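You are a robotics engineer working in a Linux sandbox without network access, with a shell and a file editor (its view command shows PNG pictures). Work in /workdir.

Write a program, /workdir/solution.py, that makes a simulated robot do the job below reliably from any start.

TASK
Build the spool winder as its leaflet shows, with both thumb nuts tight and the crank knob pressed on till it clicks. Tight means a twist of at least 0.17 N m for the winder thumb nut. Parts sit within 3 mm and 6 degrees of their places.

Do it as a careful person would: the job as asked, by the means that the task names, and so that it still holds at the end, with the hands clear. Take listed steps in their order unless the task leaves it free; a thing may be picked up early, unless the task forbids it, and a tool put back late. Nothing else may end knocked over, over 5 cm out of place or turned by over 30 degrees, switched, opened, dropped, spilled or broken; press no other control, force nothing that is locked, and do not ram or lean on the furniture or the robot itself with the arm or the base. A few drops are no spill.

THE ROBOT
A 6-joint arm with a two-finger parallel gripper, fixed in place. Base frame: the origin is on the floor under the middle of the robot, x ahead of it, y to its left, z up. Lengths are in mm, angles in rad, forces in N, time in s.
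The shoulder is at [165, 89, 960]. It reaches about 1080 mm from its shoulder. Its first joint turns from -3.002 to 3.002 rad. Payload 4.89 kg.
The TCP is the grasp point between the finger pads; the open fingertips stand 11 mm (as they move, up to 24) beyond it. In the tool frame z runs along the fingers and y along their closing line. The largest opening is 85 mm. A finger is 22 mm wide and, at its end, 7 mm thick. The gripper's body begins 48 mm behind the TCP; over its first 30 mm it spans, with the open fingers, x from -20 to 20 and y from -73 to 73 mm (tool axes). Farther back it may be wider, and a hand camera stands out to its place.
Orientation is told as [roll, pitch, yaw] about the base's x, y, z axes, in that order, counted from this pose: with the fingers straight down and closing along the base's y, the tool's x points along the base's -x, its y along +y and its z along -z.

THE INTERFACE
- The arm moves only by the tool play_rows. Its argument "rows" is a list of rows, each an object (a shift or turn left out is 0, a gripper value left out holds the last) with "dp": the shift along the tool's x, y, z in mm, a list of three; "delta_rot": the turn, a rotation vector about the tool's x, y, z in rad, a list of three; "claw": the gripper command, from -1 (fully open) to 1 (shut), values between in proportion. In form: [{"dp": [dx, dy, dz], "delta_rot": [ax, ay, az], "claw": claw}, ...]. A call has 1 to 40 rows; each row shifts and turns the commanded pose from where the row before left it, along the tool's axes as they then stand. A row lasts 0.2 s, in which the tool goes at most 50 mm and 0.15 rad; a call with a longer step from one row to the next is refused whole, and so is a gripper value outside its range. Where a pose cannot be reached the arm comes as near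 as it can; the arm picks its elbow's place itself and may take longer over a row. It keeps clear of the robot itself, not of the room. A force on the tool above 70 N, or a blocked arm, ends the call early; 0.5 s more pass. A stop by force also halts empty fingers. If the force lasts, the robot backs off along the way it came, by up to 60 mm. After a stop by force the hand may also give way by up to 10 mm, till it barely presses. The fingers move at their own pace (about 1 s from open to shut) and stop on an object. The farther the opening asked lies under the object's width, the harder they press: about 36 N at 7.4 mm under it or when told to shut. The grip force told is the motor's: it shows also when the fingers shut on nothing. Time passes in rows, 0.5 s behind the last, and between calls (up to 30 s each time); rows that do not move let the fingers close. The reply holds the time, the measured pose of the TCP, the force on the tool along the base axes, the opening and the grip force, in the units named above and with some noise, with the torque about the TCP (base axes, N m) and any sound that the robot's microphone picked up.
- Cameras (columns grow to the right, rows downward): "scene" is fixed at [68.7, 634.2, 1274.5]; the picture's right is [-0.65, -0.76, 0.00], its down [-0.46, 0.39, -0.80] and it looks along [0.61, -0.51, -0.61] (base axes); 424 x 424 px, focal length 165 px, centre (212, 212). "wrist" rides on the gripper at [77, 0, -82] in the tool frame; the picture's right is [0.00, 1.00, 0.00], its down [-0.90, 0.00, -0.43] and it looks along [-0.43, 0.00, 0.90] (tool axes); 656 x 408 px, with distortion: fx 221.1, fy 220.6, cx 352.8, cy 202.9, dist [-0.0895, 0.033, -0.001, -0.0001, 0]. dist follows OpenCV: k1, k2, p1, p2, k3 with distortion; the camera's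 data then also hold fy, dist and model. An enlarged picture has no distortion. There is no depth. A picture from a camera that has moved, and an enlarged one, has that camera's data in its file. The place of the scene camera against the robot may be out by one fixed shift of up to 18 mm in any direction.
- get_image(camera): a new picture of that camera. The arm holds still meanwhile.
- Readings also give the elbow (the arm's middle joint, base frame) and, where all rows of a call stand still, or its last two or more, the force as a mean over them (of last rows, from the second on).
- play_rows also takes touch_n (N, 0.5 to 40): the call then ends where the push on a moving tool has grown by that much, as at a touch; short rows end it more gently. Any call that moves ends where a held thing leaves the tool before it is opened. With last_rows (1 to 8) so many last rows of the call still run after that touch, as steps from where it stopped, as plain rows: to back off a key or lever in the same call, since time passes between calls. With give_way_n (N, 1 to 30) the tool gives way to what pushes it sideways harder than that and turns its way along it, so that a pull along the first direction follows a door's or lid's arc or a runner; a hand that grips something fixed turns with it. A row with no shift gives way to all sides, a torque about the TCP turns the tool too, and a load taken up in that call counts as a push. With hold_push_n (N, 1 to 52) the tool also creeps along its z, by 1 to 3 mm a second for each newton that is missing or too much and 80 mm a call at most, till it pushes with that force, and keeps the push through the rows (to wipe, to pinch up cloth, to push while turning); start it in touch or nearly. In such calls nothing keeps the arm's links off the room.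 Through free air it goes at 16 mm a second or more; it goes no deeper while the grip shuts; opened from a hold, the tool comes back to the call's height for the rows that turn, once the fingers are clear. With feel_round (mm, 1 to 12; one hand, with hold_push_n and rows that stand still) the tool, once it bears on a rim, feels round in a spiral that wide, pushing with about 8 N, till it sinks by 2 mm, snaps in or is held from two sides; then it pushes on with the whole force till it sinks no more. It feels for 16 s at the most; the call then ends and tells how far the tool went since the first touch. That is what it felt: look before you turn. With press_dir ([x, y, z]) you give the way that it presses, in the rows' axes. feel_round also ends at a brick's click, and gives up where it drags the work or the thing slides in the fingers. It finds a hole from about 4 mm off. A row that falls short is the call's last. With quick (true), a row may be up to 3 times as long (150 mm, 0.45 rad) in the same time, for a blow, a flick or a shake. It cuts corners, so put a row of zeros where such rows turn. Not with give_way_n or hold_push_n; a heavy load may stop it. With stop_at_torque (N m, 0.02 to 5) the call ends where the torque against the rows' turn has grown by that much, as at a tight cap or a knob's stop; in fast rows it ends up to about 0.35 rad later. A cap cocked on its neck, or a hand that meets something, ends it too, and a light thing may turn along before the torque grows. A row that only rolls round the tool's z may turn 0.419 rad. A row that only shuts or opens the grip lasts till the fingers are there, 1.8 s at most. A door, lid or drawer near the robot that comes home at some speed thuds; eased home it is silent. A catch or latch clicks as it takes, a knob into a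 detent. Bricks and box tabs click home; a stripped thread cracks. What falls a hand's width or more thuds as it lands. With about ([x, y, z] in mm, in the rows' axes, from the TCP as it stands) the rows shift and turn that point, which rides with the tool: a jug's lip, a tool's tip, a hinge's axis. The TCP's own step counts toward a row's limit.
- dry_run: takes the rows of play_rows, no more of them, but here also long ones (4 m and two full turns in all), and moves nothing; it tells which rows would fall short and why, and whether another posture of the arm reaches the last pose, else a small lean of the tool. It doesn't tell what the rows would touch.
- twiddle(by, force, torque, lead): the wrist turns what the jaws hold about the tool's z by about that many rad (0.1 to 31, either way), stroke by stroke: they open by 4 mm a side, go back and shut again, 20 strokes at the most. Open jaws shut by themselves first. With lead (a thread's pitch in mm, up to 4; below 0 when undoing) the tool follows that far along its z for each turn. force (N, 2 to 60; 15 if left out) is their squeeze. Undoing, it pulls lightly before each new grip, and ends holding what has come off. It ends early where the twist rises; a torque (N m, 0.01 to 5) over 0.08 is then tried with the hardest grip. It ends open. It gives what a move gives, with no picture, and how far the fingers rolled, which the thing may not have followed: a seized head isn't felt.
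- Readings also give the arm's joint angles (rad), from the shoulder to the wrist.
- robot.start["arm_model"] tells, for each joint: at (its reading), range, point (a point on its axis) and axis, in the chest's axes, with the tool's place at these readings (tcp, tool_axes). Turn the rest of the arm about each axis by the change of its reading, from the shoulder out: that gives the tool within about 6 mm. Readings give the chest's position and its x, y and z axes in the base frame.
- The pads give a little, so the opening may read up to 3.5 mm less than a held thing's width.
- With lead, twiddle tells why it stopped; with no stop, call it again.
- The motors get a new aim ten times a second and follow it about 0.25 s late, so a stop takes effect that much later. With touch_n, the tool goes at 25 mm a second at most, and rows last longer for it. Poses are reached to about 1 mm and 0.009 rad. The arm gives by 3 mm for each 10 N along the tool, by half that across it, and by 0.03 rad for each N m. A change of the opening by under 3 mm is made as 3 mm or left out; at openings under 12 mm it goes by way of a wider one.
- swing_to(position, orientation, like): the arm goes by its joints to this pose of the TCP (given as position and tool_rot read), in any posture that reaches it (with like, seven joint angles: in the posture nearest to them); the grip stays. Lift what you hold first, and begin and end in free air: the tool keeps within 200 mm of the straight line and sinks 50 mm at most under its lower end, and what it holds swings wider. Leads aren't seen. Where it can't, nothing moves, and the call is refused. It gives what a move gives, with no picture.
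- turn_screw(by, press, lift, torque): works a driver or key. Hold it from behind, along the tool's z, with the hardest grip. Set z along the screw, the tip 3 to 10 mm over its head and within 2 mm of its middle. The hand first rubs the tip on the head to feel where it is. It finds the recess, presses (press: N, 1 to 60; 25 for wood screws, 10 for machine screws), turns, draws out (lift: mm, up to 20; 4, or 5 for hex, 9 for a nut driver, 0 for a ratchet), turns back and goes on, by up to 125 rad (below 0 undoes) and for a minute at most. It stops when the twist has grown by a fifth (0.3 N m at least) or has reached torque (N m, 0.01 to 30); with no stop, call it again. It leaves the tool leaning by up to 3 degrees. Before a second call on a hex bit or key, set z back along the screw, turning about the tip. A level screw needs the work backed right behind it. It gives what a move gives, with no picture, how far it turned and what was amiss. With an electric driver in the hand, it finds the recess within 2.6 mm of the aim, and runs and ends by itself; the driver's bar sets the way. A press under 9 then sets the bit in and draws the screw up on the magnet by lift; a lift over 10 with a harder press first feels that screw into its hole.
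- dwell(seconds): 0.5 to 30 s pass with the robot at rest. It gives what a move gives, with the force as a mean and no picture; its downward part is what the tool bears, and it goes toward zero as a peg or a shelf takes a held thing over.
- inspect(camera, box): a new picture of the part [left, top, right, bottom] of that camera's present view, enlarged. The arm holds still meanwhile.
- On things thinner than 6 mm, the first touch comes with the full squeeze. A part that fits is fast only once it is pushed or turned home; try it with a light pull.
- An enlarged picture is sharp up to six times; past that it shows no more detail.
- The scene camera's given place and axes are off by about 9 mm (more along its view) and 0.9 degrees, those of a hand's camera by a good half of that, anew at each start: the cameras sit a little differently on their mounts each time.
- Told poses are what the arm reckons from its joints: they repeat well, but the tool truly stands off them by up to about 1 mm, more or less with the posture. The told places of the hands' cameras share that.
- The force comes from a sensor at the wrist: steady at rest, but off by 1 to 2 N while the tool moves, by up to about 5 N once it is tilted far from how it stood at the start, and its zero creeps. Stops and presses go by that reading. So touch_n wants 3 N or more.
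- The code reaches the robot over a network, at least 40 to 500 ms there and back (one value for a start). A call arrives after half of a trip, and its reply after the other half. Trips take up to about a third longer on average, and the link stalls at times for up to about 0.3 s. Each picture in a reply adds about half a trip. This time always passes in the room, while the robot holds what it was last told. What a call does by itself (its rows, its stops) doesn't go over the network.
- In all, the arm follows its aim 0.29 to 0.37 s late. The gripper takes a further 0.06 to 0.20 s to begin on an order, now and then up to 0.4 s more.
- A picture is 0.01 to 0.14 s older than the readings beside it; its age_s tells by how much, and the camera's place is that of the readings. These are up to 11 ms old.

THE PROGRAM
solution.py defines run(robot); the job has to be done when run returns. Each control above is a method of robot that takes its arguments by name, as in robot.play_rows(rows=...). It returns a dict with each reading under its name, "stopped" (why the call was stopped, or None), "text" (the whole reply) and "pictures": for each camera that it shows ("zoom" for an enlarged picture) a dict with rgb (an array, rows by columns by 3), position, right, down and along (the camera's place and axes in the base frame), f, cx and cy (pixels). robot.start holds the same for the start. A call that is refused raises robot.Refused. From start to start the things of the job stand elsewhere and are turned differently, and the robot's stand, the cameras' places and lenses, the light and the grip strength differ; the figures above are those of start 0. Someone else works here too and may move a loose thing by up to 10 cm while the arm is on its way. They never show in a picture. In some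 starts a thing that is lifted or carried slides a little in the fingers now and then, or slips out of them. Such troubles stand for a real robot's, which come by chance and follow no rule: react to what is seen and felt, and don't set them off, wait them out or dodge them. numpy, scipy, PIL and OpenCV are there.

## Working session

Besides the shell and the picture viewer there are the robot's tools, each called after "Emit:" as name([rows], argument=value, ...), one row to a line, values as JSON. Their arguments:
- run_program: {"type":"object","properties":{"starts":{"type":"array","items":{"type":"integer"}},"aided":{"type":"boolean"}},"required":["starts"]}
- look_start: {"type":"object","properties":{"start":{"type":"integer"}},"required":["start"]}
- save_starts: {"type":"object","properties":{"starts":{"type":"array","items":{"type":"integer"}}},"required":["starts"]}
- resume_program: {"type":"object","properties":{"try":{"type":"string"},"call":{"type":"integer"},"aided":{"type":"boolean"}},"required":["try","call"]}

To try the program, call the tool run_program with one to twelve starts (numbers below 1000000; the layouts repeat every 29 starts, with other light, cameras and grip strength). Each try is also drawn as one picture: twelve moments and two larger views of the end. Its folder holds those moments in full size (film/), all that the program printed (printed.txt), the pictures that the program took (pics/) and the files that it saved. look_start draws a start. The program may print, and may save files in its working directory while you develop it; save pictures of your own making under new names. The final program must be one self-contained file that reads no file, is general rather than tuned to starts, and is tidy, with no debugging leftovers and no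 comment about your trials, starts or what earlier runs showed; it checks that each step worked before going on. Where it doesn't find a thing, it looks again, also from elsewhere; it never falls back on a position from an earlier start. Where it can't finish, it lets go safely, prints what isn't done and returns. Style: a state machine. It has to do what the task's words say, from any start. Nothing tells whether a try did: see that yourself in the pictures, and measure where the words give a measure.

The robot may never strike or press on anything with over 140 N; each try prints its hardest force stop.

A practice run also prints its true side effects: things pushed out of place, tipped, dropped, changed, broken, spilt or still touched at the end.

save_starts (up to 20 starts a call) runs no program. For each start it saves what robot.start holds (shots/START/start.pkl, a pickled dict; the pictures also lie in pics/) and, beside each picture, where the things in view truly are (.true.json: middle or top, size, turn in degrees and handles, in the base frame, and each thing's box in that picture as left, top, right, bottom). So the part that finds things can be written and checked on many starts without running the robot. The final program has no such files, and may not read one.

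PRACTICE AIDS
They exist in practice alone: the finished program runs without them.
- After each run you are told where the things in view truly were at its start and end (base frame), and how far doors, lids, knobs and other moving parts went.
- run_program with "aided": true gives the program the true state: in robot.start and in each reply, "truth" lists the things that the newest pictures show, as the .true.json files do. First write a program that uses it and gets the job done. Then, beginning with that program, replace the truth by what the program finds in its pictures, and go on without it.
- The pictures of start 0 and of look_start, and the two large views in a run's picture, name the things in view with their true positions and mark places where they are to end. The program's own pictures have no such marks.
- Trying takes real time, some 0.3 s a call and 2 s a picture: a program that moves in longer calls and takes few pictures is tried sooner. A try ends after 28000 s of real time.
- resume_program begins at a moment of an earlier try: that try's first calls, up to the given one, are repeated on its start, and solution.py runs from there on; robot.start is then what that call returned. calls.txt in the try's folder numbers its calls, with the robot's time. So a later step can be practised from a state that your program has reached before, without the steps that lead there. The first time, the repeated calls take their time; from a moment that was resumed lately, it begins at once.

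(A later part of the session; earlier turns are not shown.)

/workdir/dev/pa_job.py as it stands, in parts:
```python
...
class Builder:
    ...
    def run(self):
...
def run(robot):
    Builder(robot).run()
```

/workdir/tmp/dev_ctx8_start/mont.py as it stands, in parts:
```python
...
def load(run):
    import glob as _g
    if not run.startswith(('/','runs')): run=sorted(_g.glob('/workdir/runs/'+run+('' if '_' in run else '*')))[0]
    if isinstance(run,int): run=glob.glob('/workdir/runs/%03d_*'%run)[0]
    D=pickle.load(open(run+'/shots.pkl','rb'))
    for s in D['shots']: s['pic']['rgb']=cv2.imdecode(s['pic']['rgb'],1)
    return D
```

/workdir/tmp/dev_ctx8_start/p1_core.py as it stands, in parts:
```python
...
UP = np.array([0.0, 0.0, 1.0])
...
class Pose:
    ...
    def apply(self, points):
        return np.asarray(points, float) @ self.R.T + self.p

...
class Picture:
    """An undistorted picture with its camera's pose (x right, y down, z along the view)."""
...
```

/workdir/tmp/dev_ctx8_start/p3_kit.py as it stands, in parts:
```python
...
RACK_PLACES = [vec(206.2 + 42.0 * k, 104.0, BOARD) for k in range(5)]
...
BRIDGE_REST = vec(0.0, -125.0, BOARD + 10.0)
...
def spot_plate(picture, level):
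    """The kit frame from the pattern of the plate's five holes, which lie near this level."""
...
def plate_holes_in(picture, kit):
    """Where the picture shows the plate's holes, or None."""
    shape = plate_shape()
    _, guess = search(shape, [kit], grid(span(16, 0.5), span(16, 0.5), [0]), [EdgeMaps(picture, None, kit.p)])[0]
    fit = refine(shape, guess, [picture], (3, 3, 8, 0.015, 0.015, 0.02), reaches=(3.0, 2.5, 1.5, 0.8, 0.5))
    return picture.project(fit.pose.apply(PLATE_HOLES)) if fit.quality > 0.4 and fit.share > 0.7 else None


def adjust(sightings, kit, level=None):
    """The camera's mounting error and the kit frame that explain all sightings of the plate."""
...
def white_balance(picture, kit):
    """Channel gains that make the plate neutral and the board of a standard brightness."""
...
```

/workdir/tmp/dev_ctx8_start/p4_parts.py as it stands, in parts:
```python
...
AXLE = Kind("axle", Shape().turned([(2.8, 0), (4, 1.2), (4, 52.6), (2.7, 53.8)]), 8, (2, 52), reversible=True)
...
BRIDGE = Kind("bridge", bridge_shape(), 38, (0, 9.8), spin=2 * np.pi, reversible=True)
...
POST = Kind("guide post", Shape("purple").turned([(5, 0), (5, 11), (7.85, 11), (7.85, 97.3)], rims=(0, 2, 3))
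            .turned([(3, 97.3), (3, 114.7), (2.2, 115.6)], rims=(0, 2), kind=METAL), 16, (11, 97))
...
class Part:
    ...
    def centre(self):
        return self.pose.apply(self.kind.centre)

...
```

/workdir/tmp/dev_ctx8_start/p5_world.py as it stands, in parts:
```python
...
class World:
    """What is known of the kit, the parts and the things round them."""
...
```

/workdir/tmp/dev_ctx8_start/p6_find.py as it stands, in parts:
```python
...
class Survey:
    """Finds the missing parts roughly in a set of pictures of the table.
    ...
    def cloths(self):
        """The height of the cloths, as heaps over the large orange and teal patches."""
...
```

```bash
cd /workdir; cat dev/p1_core.py; dmesg 2>/dev/null | tail -5; cat /sys/fs/cgroup/memory.events /sys/fs/cgroup/memory.max /sys/fs/cgroup/memory.peak 2>/dev/null; cat runs/033_start36/pics/024_zoom.json; ls runs/033_start36/pics | grep png | tr '\n' ' '
```

```text
"""Builds the spool winder as its leaflet shows.

Lengths are in mm and angles in rad. A pose is a position and a rotation matrix in the base
frame. The kit frame has its origin on the base plate's top, midway between the two studs,
with x along the row of axles, y away from the robot and z up.
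"""
from copy import copy
from dataclasses import dataclass
from enum import Enum, auto
from functools import lru_cache
from itertools import chain, islice, product

import cv2
import numpy as np
from scipy import ndimage
from scipy.optimize import least_squares
from scipy.spatial.transform import Rotation

# ----------------------------------------------------------------------------- geometry

UP = np.array([0.0, 0.0, 1.0])
TOOL_DOWN = np.diag([-1.0, 1.0, -1.0])


def vec(*values):
    return np.array(values, float)


def norm(v):
    return float(np.linalg.norm(v))


def unit(v):
    return v / max(norm(v), 1e-12)


def wrap(angle, period=2 * np.pi):
    return (angle + period / 2) % period - period / 2


def turn(rotvec):
    return cv2.Rodrigues(np.array(rotvec, float))[0]


def rotvec_of(matrix):
    return Rotation.from_matrix(matrix).as_rotvec()


def heading(angle):
    return vec(np.cos(angle), np.sin(angle), 0.0)


def bearing(v):
    return float(np.arctan2(v[1], v[0]))


def angle_between(a, b):
    return float(np.arctan2(norm(np.cross(a, b)), np.dot(a, b)))


def swing_between(a, b):
    """The shortest rotation vector that takes direction a to direction b."""
    normal = np.cross(a, b)
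    if norm(normal) < 1e-9:
        normal = np.cross(a, vec(0.6, 0.8, 0.0))
    return unit(normal) * angle_between(a, b)


def frame_along(axis):
    """A rotation whose z is the given direction."""
    return turn(swing_between(UP, axis))


def tool_rotation(yaw, lean=0.0):
    """Fingers down, the camera looking towards yaw; lean swings the tips that way."""
    return turn(UP * yaw) @ turn([0.0, -lean, 0.0]) @ TOOL_DOWN


@dataclass
class Pose:
    p: np.ndarray
    R: np.ndarray

    def __matmul__(self, other):
        return Pose(self.p + self.R @ other.p, self.R @ other.R)

    def inverse(self):
        return Pose(-self.R.T @ self.p, self.R.T)

    def apply(self, points):
        return np.asarray(points, float) @ self.R.T + self.p

    def shifted(self, by):
        return Pose(self.p + by, self.R)

    def turned(self, rotvec, about):
        R = turn(rotvec)
        return Pose(about + R @ (self.p - about), R @ self.R)

    def spun(self, angle):
        return Pose(self.p, self.R @ turn(UP * angle))

    @property
    def axis(self):
        return self.R[:, 2]

    @property
    def tilt(self):
        return angle_between(self.axis, UP)


class Setback(Exception):
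    """A step did not work; the message says what was seen or felt."""


# ----------------------------------------------------------------------------- the arm

MAX_OPENING = 85.0
CAMERA_IN_TOOL = Pose(vec(77.0, 0.0, -82.0),
                      np.array([[0.0, -0.9028, -0.43], [1.0, 0.0, 0.0], [0.0, -0.43, 0.9028]]))
CAMERA_LEAN = 0.4445


def fingertip(opening):
    """How far the fingertips stand beyond the TCP at this opening."""
    return float(np.sqrt(57.5 ** 2 - (opening / 2 - 5.7) ** 2) - 33.0)


class Kinematics:
    """Reach and wrist limits of the arm, from the model that the robot gives."""

    def __init__(self, start):
        model = start["arm_model"]
        point, side = np.array(model["point"]), np.array(model["axis"][1])

        def in_plane(v):
            return norm(v - side * (v @ side))

        self.origin = np.array(start["chest position"]) + point[0]
        self.upper = in_plane(point[3] - point[1])
        self.fore = in_plane(point[4] - point[3])
        self.fore_offset = (point[4] - point[0]) @ side
        self.offset = (point[5] - point[0]) @ side
        self.link = abs((point[6] - point[5]) @ np.array(model["axis"][5]))
        self.hand = abs((np.array(model["tcp"]) - point[5]) @ np.array(model["axis"][6]))
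        self.roll_limit = model["range"][6][1]

    def azimuth(self, point):
        return bearing(point - self.origin)

    def solve(self, pose):
        """The spare reach, the wrist's roll and balls that enclose the wrist and forearm."""
        wrist = pose.p - self.hand * pose.axis - self.origin
        radius = max(norm(wrist[:2]), self.offset + 1.0)
        out = heading(bearing(wrist) - np.arcsin(self.offset / radius))
        side = np.cross(UP, out)
        link = unit(np.cross(pose.axis, side))
        front = -pose.R[:, 0]
        roll = np.arctan2(np.cross(link, front) @ pose.axis, front @ link)
        knuckle = wrist - self.link * link
        end = knuckle - side * (self.offset - self.fore_offset)
        span = np.hypot(end @ out, end[2])
        spare = min(self.upper + self.fore - 12.0 - span, span - 170.0)
        if abs(pose.axis @ side) > 0.85 or end @ out < 120.0:
            spare = min(spare, -50.0)
        cosine = (self.upper ** 2 + span ** 2 - self.fore ** 2) / (2 * self.upper * span)
        rise = np.arctan2(end[2], end @ out) + np.arccos(np.clip(cosine, -1.0, 1.0))
        elbow = self.upper * (out * np.cos(rise) + UP * np.sin(rise)) + side * self.fore_offset
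        balls = [wrist, wrist + 30 * link, knuckle, knuckle - 30 * link, (knuckle + end) / 2,
                 end - side * 30] + [end + (elbow - end) * k for k in (0.0, 0.15, 0.3, 0.45, 0.6)]
        return spare, float(roll), np.array(balls) + self.origin

    def allows(self, pose, roll_margin=0.15):
        spare, roll, _ = self.solve(pose)
        return spare > 0 and abs(roll) < self.roll_limit - roll_margin


class Arm:
    """Moves the tool in the base frame and keeps track of the commanded pose."""

    def __init__(self, robot):
        self.robot = robot
        self.kin = Kinematics(robot.start)
        self.reply = robot.start
        self.aim = self.pose
        self.clicks = 0

    @property
    def pose(self):
        angles = Rotation.from_euler("xyz", self.reply["tool_rot"])
        return Pose(np.array(self.reply["position"], float), angles.as_matrix() @ TOOL_DOWN)

    @property
    def opening(self):
        return float(self.reply["opening"])

    @property
    def twist(self):
        """The torque on the tool about the vertical, in N m."""
        return float(self.reply["ft_torque"][2])

    def note(self, reply):
        self.reply = reply
        sounds = [line for line in reply["text"].splitlines() if line.startswith("heard")]
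        self.clicks += any("snap" in sound or "click" in sound for sound in sounds)

    def line(self, start, goal, step, turn_step=0.12):
        """Poses along a straight line, without the start."""
        rotvec = rotvec_of(goal.R @ start.R.T)
        count = int(max(1, np.ceil(norm(goal.p - start.p) / step), np.ceil(norm(rotvec) / turn_step)))
        return [Pose(start.p + (goal.p - start.p) * k / count, turn(rotvec * k / count) @ start.R)
                for k in range(1, count + 1)]

    def arc(self, start, goal, step=40.0):
        """Poses round the first joint, turning the wrist the way that its limits allow."""
        def coordinates(pose):
            swing = swing_between(-UP, pose.axis)
            azimuth = self.kin.azimuth(pose.p)
            roll = self.kin.solve(pose)[1]
            yaw = bearing(-(turn(-swing) @ pose.R)[:, 0])
            yaw = azimuth - roll + wrap(yaw - azimuth + roll)
            swing = turn(-UP * azimuth) @ swing
            return vec(azimuth, norm((pose.p - self.kin.origin)[:2]), pose.p[2], yaw, *swing[:2])

        def pose_at(c):
            swing = turn(UP * c[0]) @ vec(c[4], c[5], 0.0)
            place = self.kin.origin * vec(1, 1, 0) + heading(c[0]) * c[1] + UP * c[2]
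            return Pose(place, turn(swing) @ tool_rotation(c[3]))

        first, last = coordinates(start), coordinates(goal)
        count = 1
        while True:
            poses = [pose_at(first + (last - first) * k / count) for k in range(count + 1)]
            longest = max(max(norm(b.p - a.p) / step, norm(rotvec_of(b.R @ a.R.T)) / 0.13)
                          for a, b in zip(poses, poses[1:]))
            if longest <= 1.0:
                return poses[1:-1] + [goal]
            count = max(count + 1, int(count * longest))

    def follow(self, poses, opening=None, rest=0, **options):
        """Plays the poses as rows. Returns why the arm stopped early, or None."""
        poses = list(poses)
        poses += [poses[-1] if poses else self.aim] * rest
        for first in range(0, len(poses), 40):
            chunk = [self.aim] + poses[first:first + 40]
            rows = [{"dp": (a.R.T @ (b.p - a.p)).tolist(), "delta_rot": rotvec_of(a.R.T @ b.R).tolist()}
                    for a, b in zip(chunk, chunk[1:])]
            if opening is not None:
                rows[0]["claw"] = float(np.clip(1 - 2 * opening / MAX_OPENING, -1, 1))
            self.note(self.robot.play_rows(rows=rows, **options))
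            self.aim = chunk[-1]
            if self.reply["stopped"]:
                self.aim = self.pose
                return self.reply["stopped"]
        return None

    def move(self, goal, step=40.0, **options):
        return self.follow(self.line(self.aim, goal, step), **options)

    def settle(self, goal):
        """Goes to a nearby pose in free air, taking up what the measured pose lacks."""
        for _ in range(3):
            self.aim = self.pose
            if np.abs(goal.p - self.aim.p).max() < 0.6 and norm(rotvec_of(goal.R @ self.aim.R.T)) < 0.007:
                break
            stopped = self.follow(self.line(self.aim, goal, 8.0, 0.06), rest=1)
            if stopped:
                raise Setback("the arm stopped while it took aim: " + stopped)
        self.aim = self.pose

    def set_opening(self, opening):
        self.follow([self.aim], opening=opening)

    def twiddle(self, **options):
        """Screws down what stands between the jaws. Returns whether it came to a stop."""
        self.note(self.robot.twiddle(**options))
        self.aim = self.pose
        return bool(self.reply["stopped"])


# ----------------------------------------------------------------------------- pictures

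class Picture:
    """An undistorted picture with its camera's pose (x right, y down, z along the view)."""

    def __init__(self, data, mount_error, gains, opening):
        self.rgb = np.asarray(data["rgb"], np.float32) * np.asarray(gains, np.float32)
        self.smooth = cv2.GaussianBlur(self.rgb, (0, 0), 0.9)
        self.f, self.centre = float(data["f"]), vec(data["cx"], data["cy"])
        axes = np.column_stack([data["right"], data["down"], data["along"]])
        self.told = Pose(np.array(data["position"], float), Rotation.from_matrix(axes).as_matrix())
        self.camera = self.told @ mount_error
        self.size = np.array(self.rgb.shape[1::-1])
        self.tool = self.told @ CAMERA_IN_TOOL.inverse()
        self.blockers = [(finger_shape(opening), self.tool)]

    def project(self, points):
        q = (np.asarray(points, float) - self.camera.p) @ self.camera.R
        return self.centre + self.f * q[..., :2] / np.maximum(q[..., 2:], 1.0) - 0.5

    def rays(self, pixels):
        xy = (np.asarray(pixels, float) + 0.5 - self.centre) / self.f
        return np.concatenate([xy, np.ones_like(xy[..., :1])], -1) @ self.camera.R.T

    def on_level(self, pixels, z):
        rays = self.rays(pixels)
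        return self.camera.p + rays * (z - self.camera.p[2]) / np.minimum(rays[..., 2:], -1e-6)

    def scale_at(self, point):
        """Pixels per mm at this point."""
        return self.f / max((point - self.camera.p) @ self.camera.axis, 1.0)

    def contains(self, pixels, margin=2):
        return np.all((pixels > margin) & (pixels < self.size - 1 - margin), axis=-1)

    def around(self, point, radius):
        """The part of the picture that shows the ball of this radius."""
        middle, half = self.project(point), 1.15 * radius * self.scale_at(point)
        low = np.clip(middle - half, 0, self.size - 8).astype(int)
        high = np.clip(middle + half, low + 8, self.size).astype(int)
        part = copy(self)
        part.smooth, part.centre, part.size = self.smooth[low[1]:high[1], low[0]:high[0]], self.centre - low, high - low
        return part

    def covered(self, solids, margin=0.0):
        """The mask of the pixels that these convex solids, given by their corners, cover."""
        mask = np.zeros(self.size[::-1], np.uint8)
        for corners in solids:
            if ((corners - self.camera.p) @ self.camera.axis).min() > 10.0:
                outline = cv2.convexHull(np.rint(self.project(corners)).astype(np.int32))
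                cv2.fillConvexPoly(mask, outline, 1)
                cv2.polylines(mask, [outline], True, 1, 1 + int(2 * margin * self.scale_at(corners.mean(0))))
        return mask > 0


class Eye:
    """The wrist camera."""

    def __init__(self, robot, arm):
        self.robot, self.arm = robot, arm
        self.lens = robot.start["pictures"]["wrist"]
        self.size = np.array(self.lens["rgb"].shape[1::-1])
        self.mount_error = Pose(np.zeros(3), np.eye(3))
        self.gains = np.ones(3)

    def raw_pixels(self, points, tool):
        camera = tool @ CAMERA_IN_TOOL @ self.mount_error
        q = (np.asarray(points, float) - camera.p) @ camera.R
        xy = np.clip(q[:, :2] / np.maximum(q[:, 2:], 1.0), -1.8, 1.8)
        r2 = (xy ** 2).sum(1, keepdims=True)
        k1, k2 = self.lens["dist"][:2]
        return vec(self.lens["cx"], self.lens["cy"]) + self.lens["f"] * xy * (1 + k1 * r2 + k2 * r2 ** 2)

    def take(self, box):
        reply = self.robot.inspect(camera="wrist", box=[float(b) for b in box])
        return Picture(reply["pictures"]["zoom"], self.mount_error, self.gains, self.arm.opening)

    def frame(self, points):
        """An enlarged picture that holds these points."""
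        pixels = np.clip(self.raw_pixels(points, self.arm.pose), 0, self.size)
        middle = (pixels.min(0) + pixels.max(0)) / 2
        half = np.maximum((pixels.max(0) - pixels.min(0)) / 2, self.size / 12)
        middle = np.clip(middle, half, self.size - half)
        return self.take(np.r_[middle - half, middle + half])

    def close_up(self, point, radius):
        """An enlarged picture of the ball of this radius."""
        across = frame_along(unit(point - self.arm.pose.apply(CAMERA_IN_TOOL.p)))
        ring = [across @ heading(a) for a in np.arange(12) * np.pi / 6]
        return self.frame(point + radius * np.array(ring))

    @staticmethod
    def viewpoint(point, yaw, slant, distance, lean):
        """The tool pose whose camera sees the point from this slant off the vertical."""
        R = tool_rotation(yaw, lean)
        sight = heading(yaw) * np.sin(slant) - UP * np.cos(slant)
        return Pose(point - sight * distance - R @ CAMERA_IN_TOOL.p, R)
{"position": [392.4, 543.3, 953.5], "right": [-1.0, 0.0072, 0.0006], "down": [0.0065, 0.8542, 0.5199], "along": [0.0032, 0.5199, -0.8542], "f": 576.5, "cx": 328.1, "cy": 320.3, "age_s": 0.038}000_scene.png 000_wrist.png 003_zoom.png 006_zoom.png 008_zoom.png 012_zoom.png 014_zoom.png 018_zoom.png 022_zoom.png 024_zoom.png 027_zoom.png 031_zoom.png 034_zoom.png 037_zoom.png 039_zoom.png 042_zoom.png 045_zoom.png 048_zoom.png 051_zoom.png 054_zoom.png 057_zoom.png 061_zoom.png 064_zoom.png 
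```

```bash
cd /workdir; cat dev/p2_vision.py
```

```text
# ----------------------------------------------------------------------------- shape models

OUTLINE, CREASE, HOLE, METAL = 0, 1, 2, 3
DIRECTIONS = 16


class Shape:
    """Convex solids with their edges, in the thing's own frame (z up, foot at the origin)."""

    def __init__(self, colour=None, spacing=1.6):
        self.colour, self.spacing = colour, spacing
        self.solids, self.cones, self.corners = [], [], []
        self.samples = np.zeros((0, 10))

    def add_edges(self, points, tangents, outward, kind):
        block = np.column_stack([points, tangents, outward, np.full(len(points), kind)])
        self.samples = np.vstack([self.samples, block])

    def ring(self, centre, radius, rise, kind):
        count = int(np.clip(2 * np.pi * radius / self.spacing, 20, 64))
        radial = np.array([heading(a) for a in np.arange(count) * 2 * np.pi / count])
        self.add_edges(centre + radius * radial, np.cross(UP, radial), radial + UP * rise, kind)

    def line(self, a, b, outward, kind=CREASE):
        count = int(np.clip(norm(b - a) / self.spacing, 2, 40))
        along = (np.arange(count)[:, None] + 0.5) / count
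        self.add_edges(a + (b - a) * along, np.tile(unit(b - a), (count, 1)), np.tile(outward, (count, 1)), kind)

    def solid(self, bottom, top):
        """The convex solid between two level polygons, listed anticlockwise."""
        normals = np.cross(np.roll(bottom, -1, 0) - bottom, top - bottom)
        normals /= np.linalg.norm(normals, axis=1, keepdims=True)
        offsets = np.r_[(normals * bottom).sum(1) - 0.2, top[0, 2] - 0.1, -bottom[0, 2] - 0.1]
        corners = np.vstack([bottom, top])
        radius = np.linalg.norm(corners - corners.mean(0), axis=1).max()
        self.solids.append((np.vstack([normals, UP, -UP]), offsets, corners.mean(0), radius))
        self.corners.append(corners)
        return normals

    def turned(self, profile, at=(0.0, 0.0), rims=None, kind=CREASE):
        """A body of revolution; the profile lists (radius, height) from the bottom up."""
        middle = vec(*at, 0.0)
        radial = np.array([heading(a) for a in np.arange(20) * np.pi / 10])
        for (r0, z0), (r1, z1) in zip(profile, profile[1:]):
            if z1 > z0:
                self.solid(middle + r0 * radial + UP * z0, middle + r1 * radial + UP * z1)
                self.cones.append((middle, r0, z0, r1, z1, kind))
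        for k in range(len(profile)) if rims is None else rims:
            radius, z = profile[k]
            below = k > 0 and profile[k - 1][1] < z
            above = k + 1 < len(profile) and profile[k + 1][1] > z
            self.ring(middle + UP * z, radius, float(below) - float(above), kind)
        return self

    def block(self, x, y, z, taper=0.0, edges=True):
        """A box between the given limits whose top is narrower by taper on each side."""
        signs = np.array([[-1, -1], [1, -1], [1, 1], [-1, 1]])
        middle, half = vec(sum(x), sum(y)) / 2, vec(x[1] - x[0], y[1] - y[0]) / 2
        bottom = np.column_stack([middle + signs * half, np.full(4, z[0])])
        top = np.column_stack([middle + signs * (half - taper), np.full(4, z[1])])
        normals = self.solid(bottom, top)
        for k in range(4 if edges else 0):
            self.line(top[k], top[(k + 1) % 4], normals[k] + UP)
            self.line(bottom[k], bottom[(k + 1) % 4], normals[k] - UP)
            self.line(bottom[k], top[k], normals[k] + normals[k - 1])
        return self

    def bulge(self, radius, z):
        """A rounded ridge, which shows only where it is part of the outline."""
        self.ring(UP * z, radius, 0.0, OUTLINE)
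        return self

    def bore(self, radius, *heights, at=(0.0, 0.0)):
        for z in heights:
            self.ring(vec(*at, z), radius, 0.0, HOLE)
        return self

    @property
    def vertices(self):
        return np.vstack(self.corners)

    def crossings(self, eye, points, slack=0.05):
        """Whether the sight lines to the points meet the shape before them, and at all."""
        rays = points - eye
        length = np.linalg.norm(rays, axis=1)
        before, anywhere = np.zeros(len(points), bool), np.zeros(len(points), bool)
        if not len(points):
            return before, anywhere
        sight = unit(rays.mean(0))
        spread = np.arccos(np.clip((rays @ sight / length).min(), -1.0, 1.0))
        for normals, offsets, middle, radius in self.solids:
            distance = max(norm(middle - eye), radius)
            if distance > radius and np.arccos(min(sight @ (middle - eye) / distance, 1.0)) > spread + np.arcsin(radius / distance):
                continue
            slope = rays @ normals.T
            slope[np.abs(slope) < 1e-9] = 1e-9
            at = (offsets - normals @ eye) / slope
            enter = np.where(slope < 0, at, 0.0).max(1)
            meets = enter < np.where(slope > 0, at, np.inf).min(1)
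            anywhere |= meets
            before |= meets & ((1 - enter) * length > slack)
        return before, anywhere

    def reaches(self, points, margin):
        """Whether any of the points lies in the shape or within the margin of it."""
        return any(((points @ normals.T - offsets).max(1) < margin).any() for normals, offsets, _, _ in self.solids)

    def edges_from(self, eye):
        """The visible edge samples: points, tangents, outward directions and kinds."""
        blocks = [self.samples]
        for middle, r0, z0, r1, z1, kind in self.cones:
            offset = eye - middle
            slope = (r1 - r0) / (z1 - z0)
            cosine = (r0 + slope * (offset[2] - z0)) / max(norm(offset[:2]), 1e-6)
            count = min(int((z1 - z0) / self.spacing), 24)
            if abs(cosine) < 0.98 and count:
                along = (np.arange(count)[:, None] + 0.5) / count
                for side in (-1, 1):
                    radial = heading(bearing(offset) + side * np.arccos(cosine))
                    a, b = middle + r0 * radial + UP * z0, middle + r1 * radial + UP * z1
                    rest = np.tile(np.r_[unit(b - a), radial, kind], (count, 1))
                    blocks.append(np.column_stack([a + (b - a) * along, rest]))
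        rows = np.vstack(blocks)
        hidden, backed = self.crossings(eye, rows[:, :3])
        hidden |= (rows[:, 9] == OUTLINE) & backed
        rows[(rows[:, 9] == CREASE) & ~backed, 9] = OUTLINE
        rows[rows[:, 9] == METAL, 9] = CREASE
        rows = rows[~hidden]
        return rows[:, :3], rows[:, 3:6], rows[:, 6:9], rows[:, 9]


def finger_shape(opening, margin=0.8):
    """The two fingers, with the links behind them, in the tool frame."""
    shape, tip = Shape(), fingertip(opening)
    for inner, outer, half_width, z in ((0.0, 8.0, 11.0, (tip - 38.0, tip)), (6.0, 16.0, 9.0, (tip - 38.0, tip - 4.0)),
                                        (0.5, 34.0, 19.0, (-70.0, tip - 37.0))):
        for side in (-1, 1):
            y = sorted((side * (opening / 2 + inner - margin), side * (opening / 2 + outer + margin)))
            shape.block((-half_width - margin, half_width + margin), y, (z[0], z[1] + margin), edges=False)
    return shape


# ----------------------------------------------------------------------------- colours

HUES = {"orange": (19, 9, 0.66), "yellow": (48, 10, 0.68), "green": (138, 22, 0.38), "teal": (176, 16, 0.38),
        "blue": (216, 18, 0.45), "purple": (260, 20, 0.35), "pink": (336, 9, 0.42), "red": (353, 9, 0.55),
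        "rust": (23, 12, 0.55)}


def ramp(value, low, high):
    return np.clip((value - low) / (high - low), 0.0, 1.0)


def likeness(rgb, colour):
    """How much white-balanced pixels look like the colour, from 0 to 1."""
    if not rgb.size:
        return np.zeros(rgb.shape[:-1])
    hsv = cv2.cvtColor(np.ascontiguousarray(rgb, np.float32).reshape(-1, 1, 3), cv2.COLOR_RGB2HSV)
    hue, saturation, value = hsv.reshape(-1, 3).T
    if colour in HUES:
        middle, width, least = HUES[colour]
        result = (ramp(np.abs(wrap(hue - middle, 360.0)), width * 1.3, width * 0.7)
                  * ramp(saturation, least - 0.08, least + 0.08) * ramp(value, 15.0, 35.0))
    elif colour == "black":
        result = ramp(value, 85.0, 50.0) * ramp(saturation * value, 26.0, 14.0)
    elif colour == "white":
        result = ramp(value, 55.0, 90.0) * ramp(saturation, 0.38, 0.24)
    else:
        result = np.zeros_like(hue)
    return result.reshape(rgb.shape[:-1])


# ----------------------------------------------------------------------------- fitting shapes to edges

def sample(image, pixels):
    flat = np.asarray(pixels, np.float32).reshape(-1, pixels.shape[-2], 2)
    values = cv2.remap(image, flat[..., 0], flat[..., 1], cv2.INTER_LINEAR, borderMode=cv2.BORDER_REPLICATE)
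    return values.reshape(pixels.shape[:-1] + image.shape[2:])


def outline_gate(inside, outside, colour):
    """How well the colours on the two sides of an edge suit the outline of a thing of this colour."""
    if colour is None:
        return 1.0
    if colour == "white":
        return 0.15 + 0.85 * inside
    return 0.15 + 0.35 * inside + 0.5 * np.clip(inside - outside, 0, 1)


def edge_strength(profiles, kinds, colour, step):
    """Evidence for an edge of each kind along colour profiles that run from inside to outside."""
    slope = ndimage.gaussian_filter1d(profiles, 0.8, axis=1, order=1, mode="nearest") / step
    size = np.sqrt((slope ** 2).mean(-1))
    gate = np.full(size.shape, 0.6)
    gate[kinds == HOLE] = slope[kinds == HOLE].mean(-1) > 0
    outline = kinds == OUTLINE
    like = np.pad(likeness(profiles[outline], colour), ((0, 0), (3, 3)), mode="edge")
    gate[outline] = outline_gate(like[:, :-6], like[:, 6:], colour)
    return size, gate * size / (size + 1.5)


class Edges:
    """The edge samples of a shape that one picture can show."""

    def __init__(self, shape, pose, picture, blockers=(), limit=None):
        self.picture, self.colour = picture, shape.colour
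        points, tangents, outward, kinds = shape.edges_from(pose.inverse().apply(picture.camera.p))
        world = pose.apply(points)
        pixels = picture.project(world)
        keep = picture.contains(pixels)
        for other, where in list(blockers) + picture.blockers:
            back = where.inverse()
            keep &= ~other.crossings(back.apply(picture.camera.p), back.apply(world), slack=1.5)[0]
        self.share = keep.mean() if len(keep) else 0.0
        along = picture.project(world + 0.1 * tangents @ pose.R.T) - pixels
        length = np.linalg.norm(along, axis=1)
        keep &= length > 0.025 * picture.scale_at(pose.p)
        normals = along[:, ::-1] * vec(1, -1) / np.maximum(length, 1e-9)[:, None]
        out = picture.project(world + 0.1 * outward @ pose.R.T) - pixels
        normals *= np.where((normals * out).sum(1) < 0, -1.0, 1.0)[:, None]
        chosen = np.flatnonzero(keep)
        if limit and len(chosen) > limit:
            chosen = chosen[np.linspace(0, len(chosen) - 1, limit).astype(int)]
        self.points, self.pixels = points[chosen], pixels[chosen]
        self.normals, self.kinds = normals[chosen], kinds[chosen]
        self.scale = picture.scale_at(pose.p)
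        self.bins = np.rint(np.arctan2(*self.normals.T[::-1]) * DIRECTIONS / (2 * np.pi)).astype(int) % DIRECTIONS
        self.sides = (self.bins + 2) % DIRECTIONS // 4
        self.possible = np.bincount(self.sides, np.where(self.kinds == CREASE, 0.6, 1.0), 4)

    def match(self, reach):
        """Finds the best edge within reach (mm) across each sample; sets offsets and weights."""
        self.offsets = self.weights = np.zeros(len(self.points))
        if not len(self.points):
            return self
        reach = max(reach * self.scale, 1.5)
        step = max(1.0, reach / 20)
        steps = step * np.arange(-int(reach / step) - 5, int(reach / step) + 6)
        line = self.pixels[:, None] + self.normals[:, None] * steps[:, None]
        aside = self.normals[:, None, ::-1] * vec(1.5, -1.5)
        profiles = sum(sample(self.picture.smooth, line + k * aside) for k in (-1, 0, 1)) / 3
        size, strength = edge_strength(profiles, self.kinds, self.colour, step)
        peak = (size[:, 1:-1] >= size[:, :-2]) & (size[:, 1:-1] > size[:, 2:]) & (np.abs(steps[1:-1]) <= reach + 0.5)
        best = (strength[:, 1:-1] * peak * np.exp(-(steps[1:-1] / reach) ** 2)).argmax(1)
        row = np.arange(len(best))
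        left, middle, right = size[row, best], size[row, best + 1], size[row, best + 2]
        fine = np.clip(0.5 * (left - right) / np.minimum(left - 2 * middle + right, -1e-9), -0.5, 0.5)
        self.offsets = steps[best + 1] + step * fine
        self.weights = strength[row, best + 1] * peak[row, best]
        return self

    def misses(self, pose):
        """How far (mm) the samples at this pose lie from the matched edges."""
        pixels = self.picture.project(pose.apply(self.points))
        return (((pixels - self.pixels) * self.normals).sum(1) - self.offsets) / self.scale


def solve_robustly(misses, weights, spreads, softness, start):
    """Gauss-Newton steps on parameters with a zero-mean prior; outliers lose their weight."""
    x = start.copy()
    free = np.flatnonzero(spreads > 0)
    error = misses(x)
    nudges = np.minimum(spreads[free] * 1e-2, 1e-3)
    slopes = np.column_stack([(misses(x + np.eye(len(x))[k] * h) - error) / h for k, h in zip(free, nudges)])
    change = np.zeros(len(free))
    for _ in range(5):
        w = weights / (1 + ((error + slopes @ change) / softness) ** 2) / (4 * softness ** 2)
        prior = 1 / spreads[free] ** 2
        change = -np.linalg.solve(slopes.T @ (slopes * w[:, None]) + np.diag(prior),
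                                  slopes.T @ (w * error) + prior * x[free])
    x[free] += change
    return x


@dataclass
class Fit:
    pose: Pose
    quality: float
    share: float


def agreement(found, possible):
    """The share of the evidence that was found; a side of the outline that lacks it counts heavily."""
    shares = found / np.maximum(possible, 1e-6)[:, None]
    return (possible @ np.sqrt(shares)) ** 2 / max(possible.sum(), 1e-6)


def judge(shape, pose, pictures, blockers=()):
    """The share of the shape's edges that the pictures confirm at this pose."""
    views = [Edges(shape, pose, picture, blockers).match(0.5) for picture in pictures]
    total = 0.0
    for view in views:
        found = np.bincount(view.sides, view.weights / (1 + (view.offsets / max(0.3 * view.scale, 1.0)) ** 2), 4)
        total += agreement(found[:, None], view.possible)[0]
    return Fit(pose, total / (sum(view.possible.sum() for view in views) + 5.0), float(np.mean([v.share for v in views])))


def refine(shape, pose, pictures, spreads, axes=np.eye(3), pivot=None, reaches=(2.0, 1.2, 0.7, 0.5), blockers=()):
    """Fits the pose to the pictures' edges. spreads are the prior's shifts and turns along axes."""
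    pivot = pose.p if pivot is None else pose.apply(pivot)

    def moved(x):
        return pose.turned(axes @ x[3:], pivot).shifted(axes @ x[:3])

    x = np.zeros(6)
    for reach in reaches:
        views = [Edges(shape, moved(x), picture, blockers).match(reach) for picture in pictures]
        weights = np.concatenate([v.weights for v in views])
        if weights.sum() < 3:
            break
        x = solve_robustly(lambda y: np.concatenate([v.misses(moved(y)) for v in views]),
                           weights, np.array(spreads, float), 0.3 * reach, x)
    return judge(shape, moved(x), pictures, blockers)


class EdgeMaps:
    """Coarse maps of edge evidence by kind and direction, for searching a picture quickly."""

    RESOLUTION = 2.0

    def __init__(self, picture, colour, point):
        self.picture = picture
        self.zoom = min(1.0, self.RESOLUTION / picture.scale_at(point))
        small = cv2.resize(picture.smooth, None, fx=self.zoom, fy=self.zoom, interpolation=cv2.INTER_AREA)
        dx, dy = (cv2.Sobel(small, cv2.CV_32F, *order, scale=1 / 8) for order in ((1, 0), (0, 1)))
        whole = np.sqrt((dx ** 2 + dy ** 2).mean(-1))
        like = likeness(small, colour).astype(np.float32)
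        self.maps = np.zeros((3, DIRECTIONS) + whole.shape, np.float32)
        for k in range(DIRECTIONS):
            c, s = heading(2 * np.pi * k / DIRECTIONS)[:2]
            slope = c * dx + s * dy
            size = np.sqrt((slope ** 2).mean(-1))
            strength = size / (size + 3.0) * (size / (whole + 1e-6)) ** 4
            inside, outside = (cv2.warpAffine(like, np.array([[1, 0, side * c], [0, 1, side * s]]), like.shape[::-1],
                                              borderMode=cv2.BORDER_REPLICATE) for side in (1.5, -1.5))
            gate = outline_gate(inside, outside, colour)
            for kind, evidence in ((OUTLINE, gate * strength), (CREASE, 0.6 * strength),
                                   (HOLE, strength * (slope.mean(-1) > 0))):
                self.maps[kind, k] = cv2.GaussianBlur(cv2.dilate(evidence.astype(np.float32), np.ones((3, 3))), (0, 0), 1.0)

    def scores(self, edges, pose, shifts):
        """Summed evidence for the edges with the pose shifted by each of the shifts."""
        centre = pose.apply(edges.points.mean(0))
        moves = np.rint((self.picture.project(centre + shifts) - self.picture.project(centre)) * self.zoom).astype(int)
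        low, size = moves.min(0), np.ptp(moves, axis=0) + 1
        total = np.zeros((4, *size[::-1]), np.float32)
        corners = np.rint((edges.pixels + 0.5) * self.zoom - 0.5).astype(int) + low
        for (x, y), kind, k, side in zip(corners, edges.kinds.astype(int), edges.bins, edges.sides):
            patch = self.maps[kind, k, max(y, 0):max(y + size[1], 0), max(x, 0):max(x + size[0], 0)]
            total[side, max(-y, 0):max(-y, 0) + patch.shape[0], max(-x, 0):max(-x, 0) + patch.shape[1]] += patch
        return agreement(total[:, moves[:, 1] - low[1], moves[:, 0] - low[0]], edges.possible)


def edge_maps(pictures, colour, point, radius):
    return [EdgeMaps(picture.around(point, radius), colour, point) for picture in pictures]


def search(shape, poses, shifts, maps, blockers=()):
    """Each pose at its best shift with its score, the one that agrees most with the maps first."""
    ranked = []
    for pose in poses:
        total, possible = np.zeros(len(shifts)), 20.0
        for edge_map in maps:
            edges = Edges(shape, pose, edge_map.picture, blockers, limit=110)
            if len(edges.points):
                total += edge_map.scores(edges, pose, shifts)
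                possible += edges.possible.sum()
        best = total.argmax()
        ranked.append((total[best] / possible, pose.shifted(shifts[best])))
    return sorted(ranked, key=lambda item: -item[0])


def grid(*axes):
    return np.stack(np.meshgrid(*axes, indexing="ij"), -1).reshape(-1, len(axes)).astype(float)


def span(reach, step=1.0):
    return step * np.arange(-int(reach / step), int(reach / step) + 1)
```

```bash
cd /workdir; cat > dev/t_mem.py <<'EOF'
exec(open('/workdir/dev/ov.py').read())
import json,resource,tracemalloc
from PIL import Image
def rss(): return resource.getrusage(resource.RUSAGE_SELF).ru_maxrss/1024
print('base',rss())
def pic(n,m,g):
    d=json.load(open('runs/033_start36/pics/%03d_zoom.json'%n)); d['rgb']=np.array(Image.open('runs/033_start36/pics/%03d_zoom.png'%n).convert('RGB'))
    return Picture(d,m,g,85.)
ns=sorted(int(f.split('/')[-1][:3]) for f in glob.glob('runs/033_start36/pics/*_zoom.png'))
I=Pose(np.zeros(3),np.eye(3))
p=pic(ns[1],I,np.ones(3)); kit=spot_plate(p,759.); g=white_balance(p,kit)
sg=[(q,plate_holes_in(q,kit)) for q in (pic(n,I,g) for n in ns[2:9])]; sg=[s for s in sg if s[1] is not None]
m,kit,r=adjust(sg,kit); print(len(sg),m.p,kit.p,r,[tuple(s[0].size) for s in sg],rss())
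P=[pic(n,m,g) for n in ns[9:]]; print(len(P),[tuple(q.size) for q in P],rss())
w=World(None,kit); w.parts=[Part(kind,Pose(kit.apply(place),kit.R)) for kind,place in (*((AXLE,place) for place in RACK_PLACES[:4]),(POST,RACK_PLACES[4]+UP*3.0),(BRIDGE,BRIDGE_REST))]
t0=time.process_time(); S=Survey(w,P,set()); ad=S.adopt
def adopt(*a): ad(*a); print(len(w.parts),'%.1f s'%(time.process_time()-t0),rss())
S.adopt=adopt; S.run([]); S.cloths(); print(time.process_time()-t0,rss())
print([(q.kind.name,q.centre.round(1).tolist()) for q in w.parts[6:]])
EOF
OMP_NUM_THREADS=1 python3 dev/t_mem.py
```

```text
base 96.046875
6 [ 1.62173635 -3.68298464 -3.27094226] [391.28265422 585.65077292 764.68751845] 0.15382377081273527 [(np.int64(656), np.int64(412)), (np.int64(656), np.int64(412)), (np.int64(656), np.int64(412)), (np.int64(656), np.int64(412)), (np.int64(656), np.int64(412)), (np.int64(656), np.int64(412))] 252.7109375
12 [(np.int64(656), np.int64(412)), (np.int64(656), np.int64(412)), (np.int64(656), np.int64(412)), (np.int64(656), np.int64(412)), (np.int64(656), np.int64(412)), (np.int64(656), np.int64(412)), (np.int64(656), np.int64(412)), (np.int64(656), np.int64(412)), (np.int64(656), np.int64(412)), (np.int64(656), np.int64(412)), (np.int64(656), np.int64(412)), (np.int64(656), np.int64(412))] 252.7109375
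8 1.3 s 275.12109375
9 1.5 s 275.24609375
10 1.6 s 275.24609375
11 1.7 s 275.24609375
13 2.0 s 275.24609375
14 2.2 s 275.24609375
17 5.7 s 275.24609375
18 11.1 s 391.19921875
20 18.4 s 391.234375
18.535641847 391.234375
[('crank', [536.9, 750.9, 753.7]), ('crank gear', [129.4, 620.8, 778.8]), ('double gear', [3.6, 536.7, 765.2]), ('idler gear', [154.5, 454.8, 759.4]), ('spindle gear', [76.5, 433.5, 772.5]), ('thumb nut', [789.8, 401.3, 755.7]), ('thumb nut', [590.5, 519.6, 755.7]), ('guide roller', [688.5, 603.0, 756.7]), ('crank knob', [649.2, 787.1, 750.3]), ('pillar', [505.3, 408.5, 765.5]), ('pillar', [694.5, 656.1, 765.7]), ('spool hub', [648.4, 388.5, 779.8]), ('spacer', [517.6, 502.8, 754.5]), ('spacer', [653.6, 734.5, 745.6])]
```

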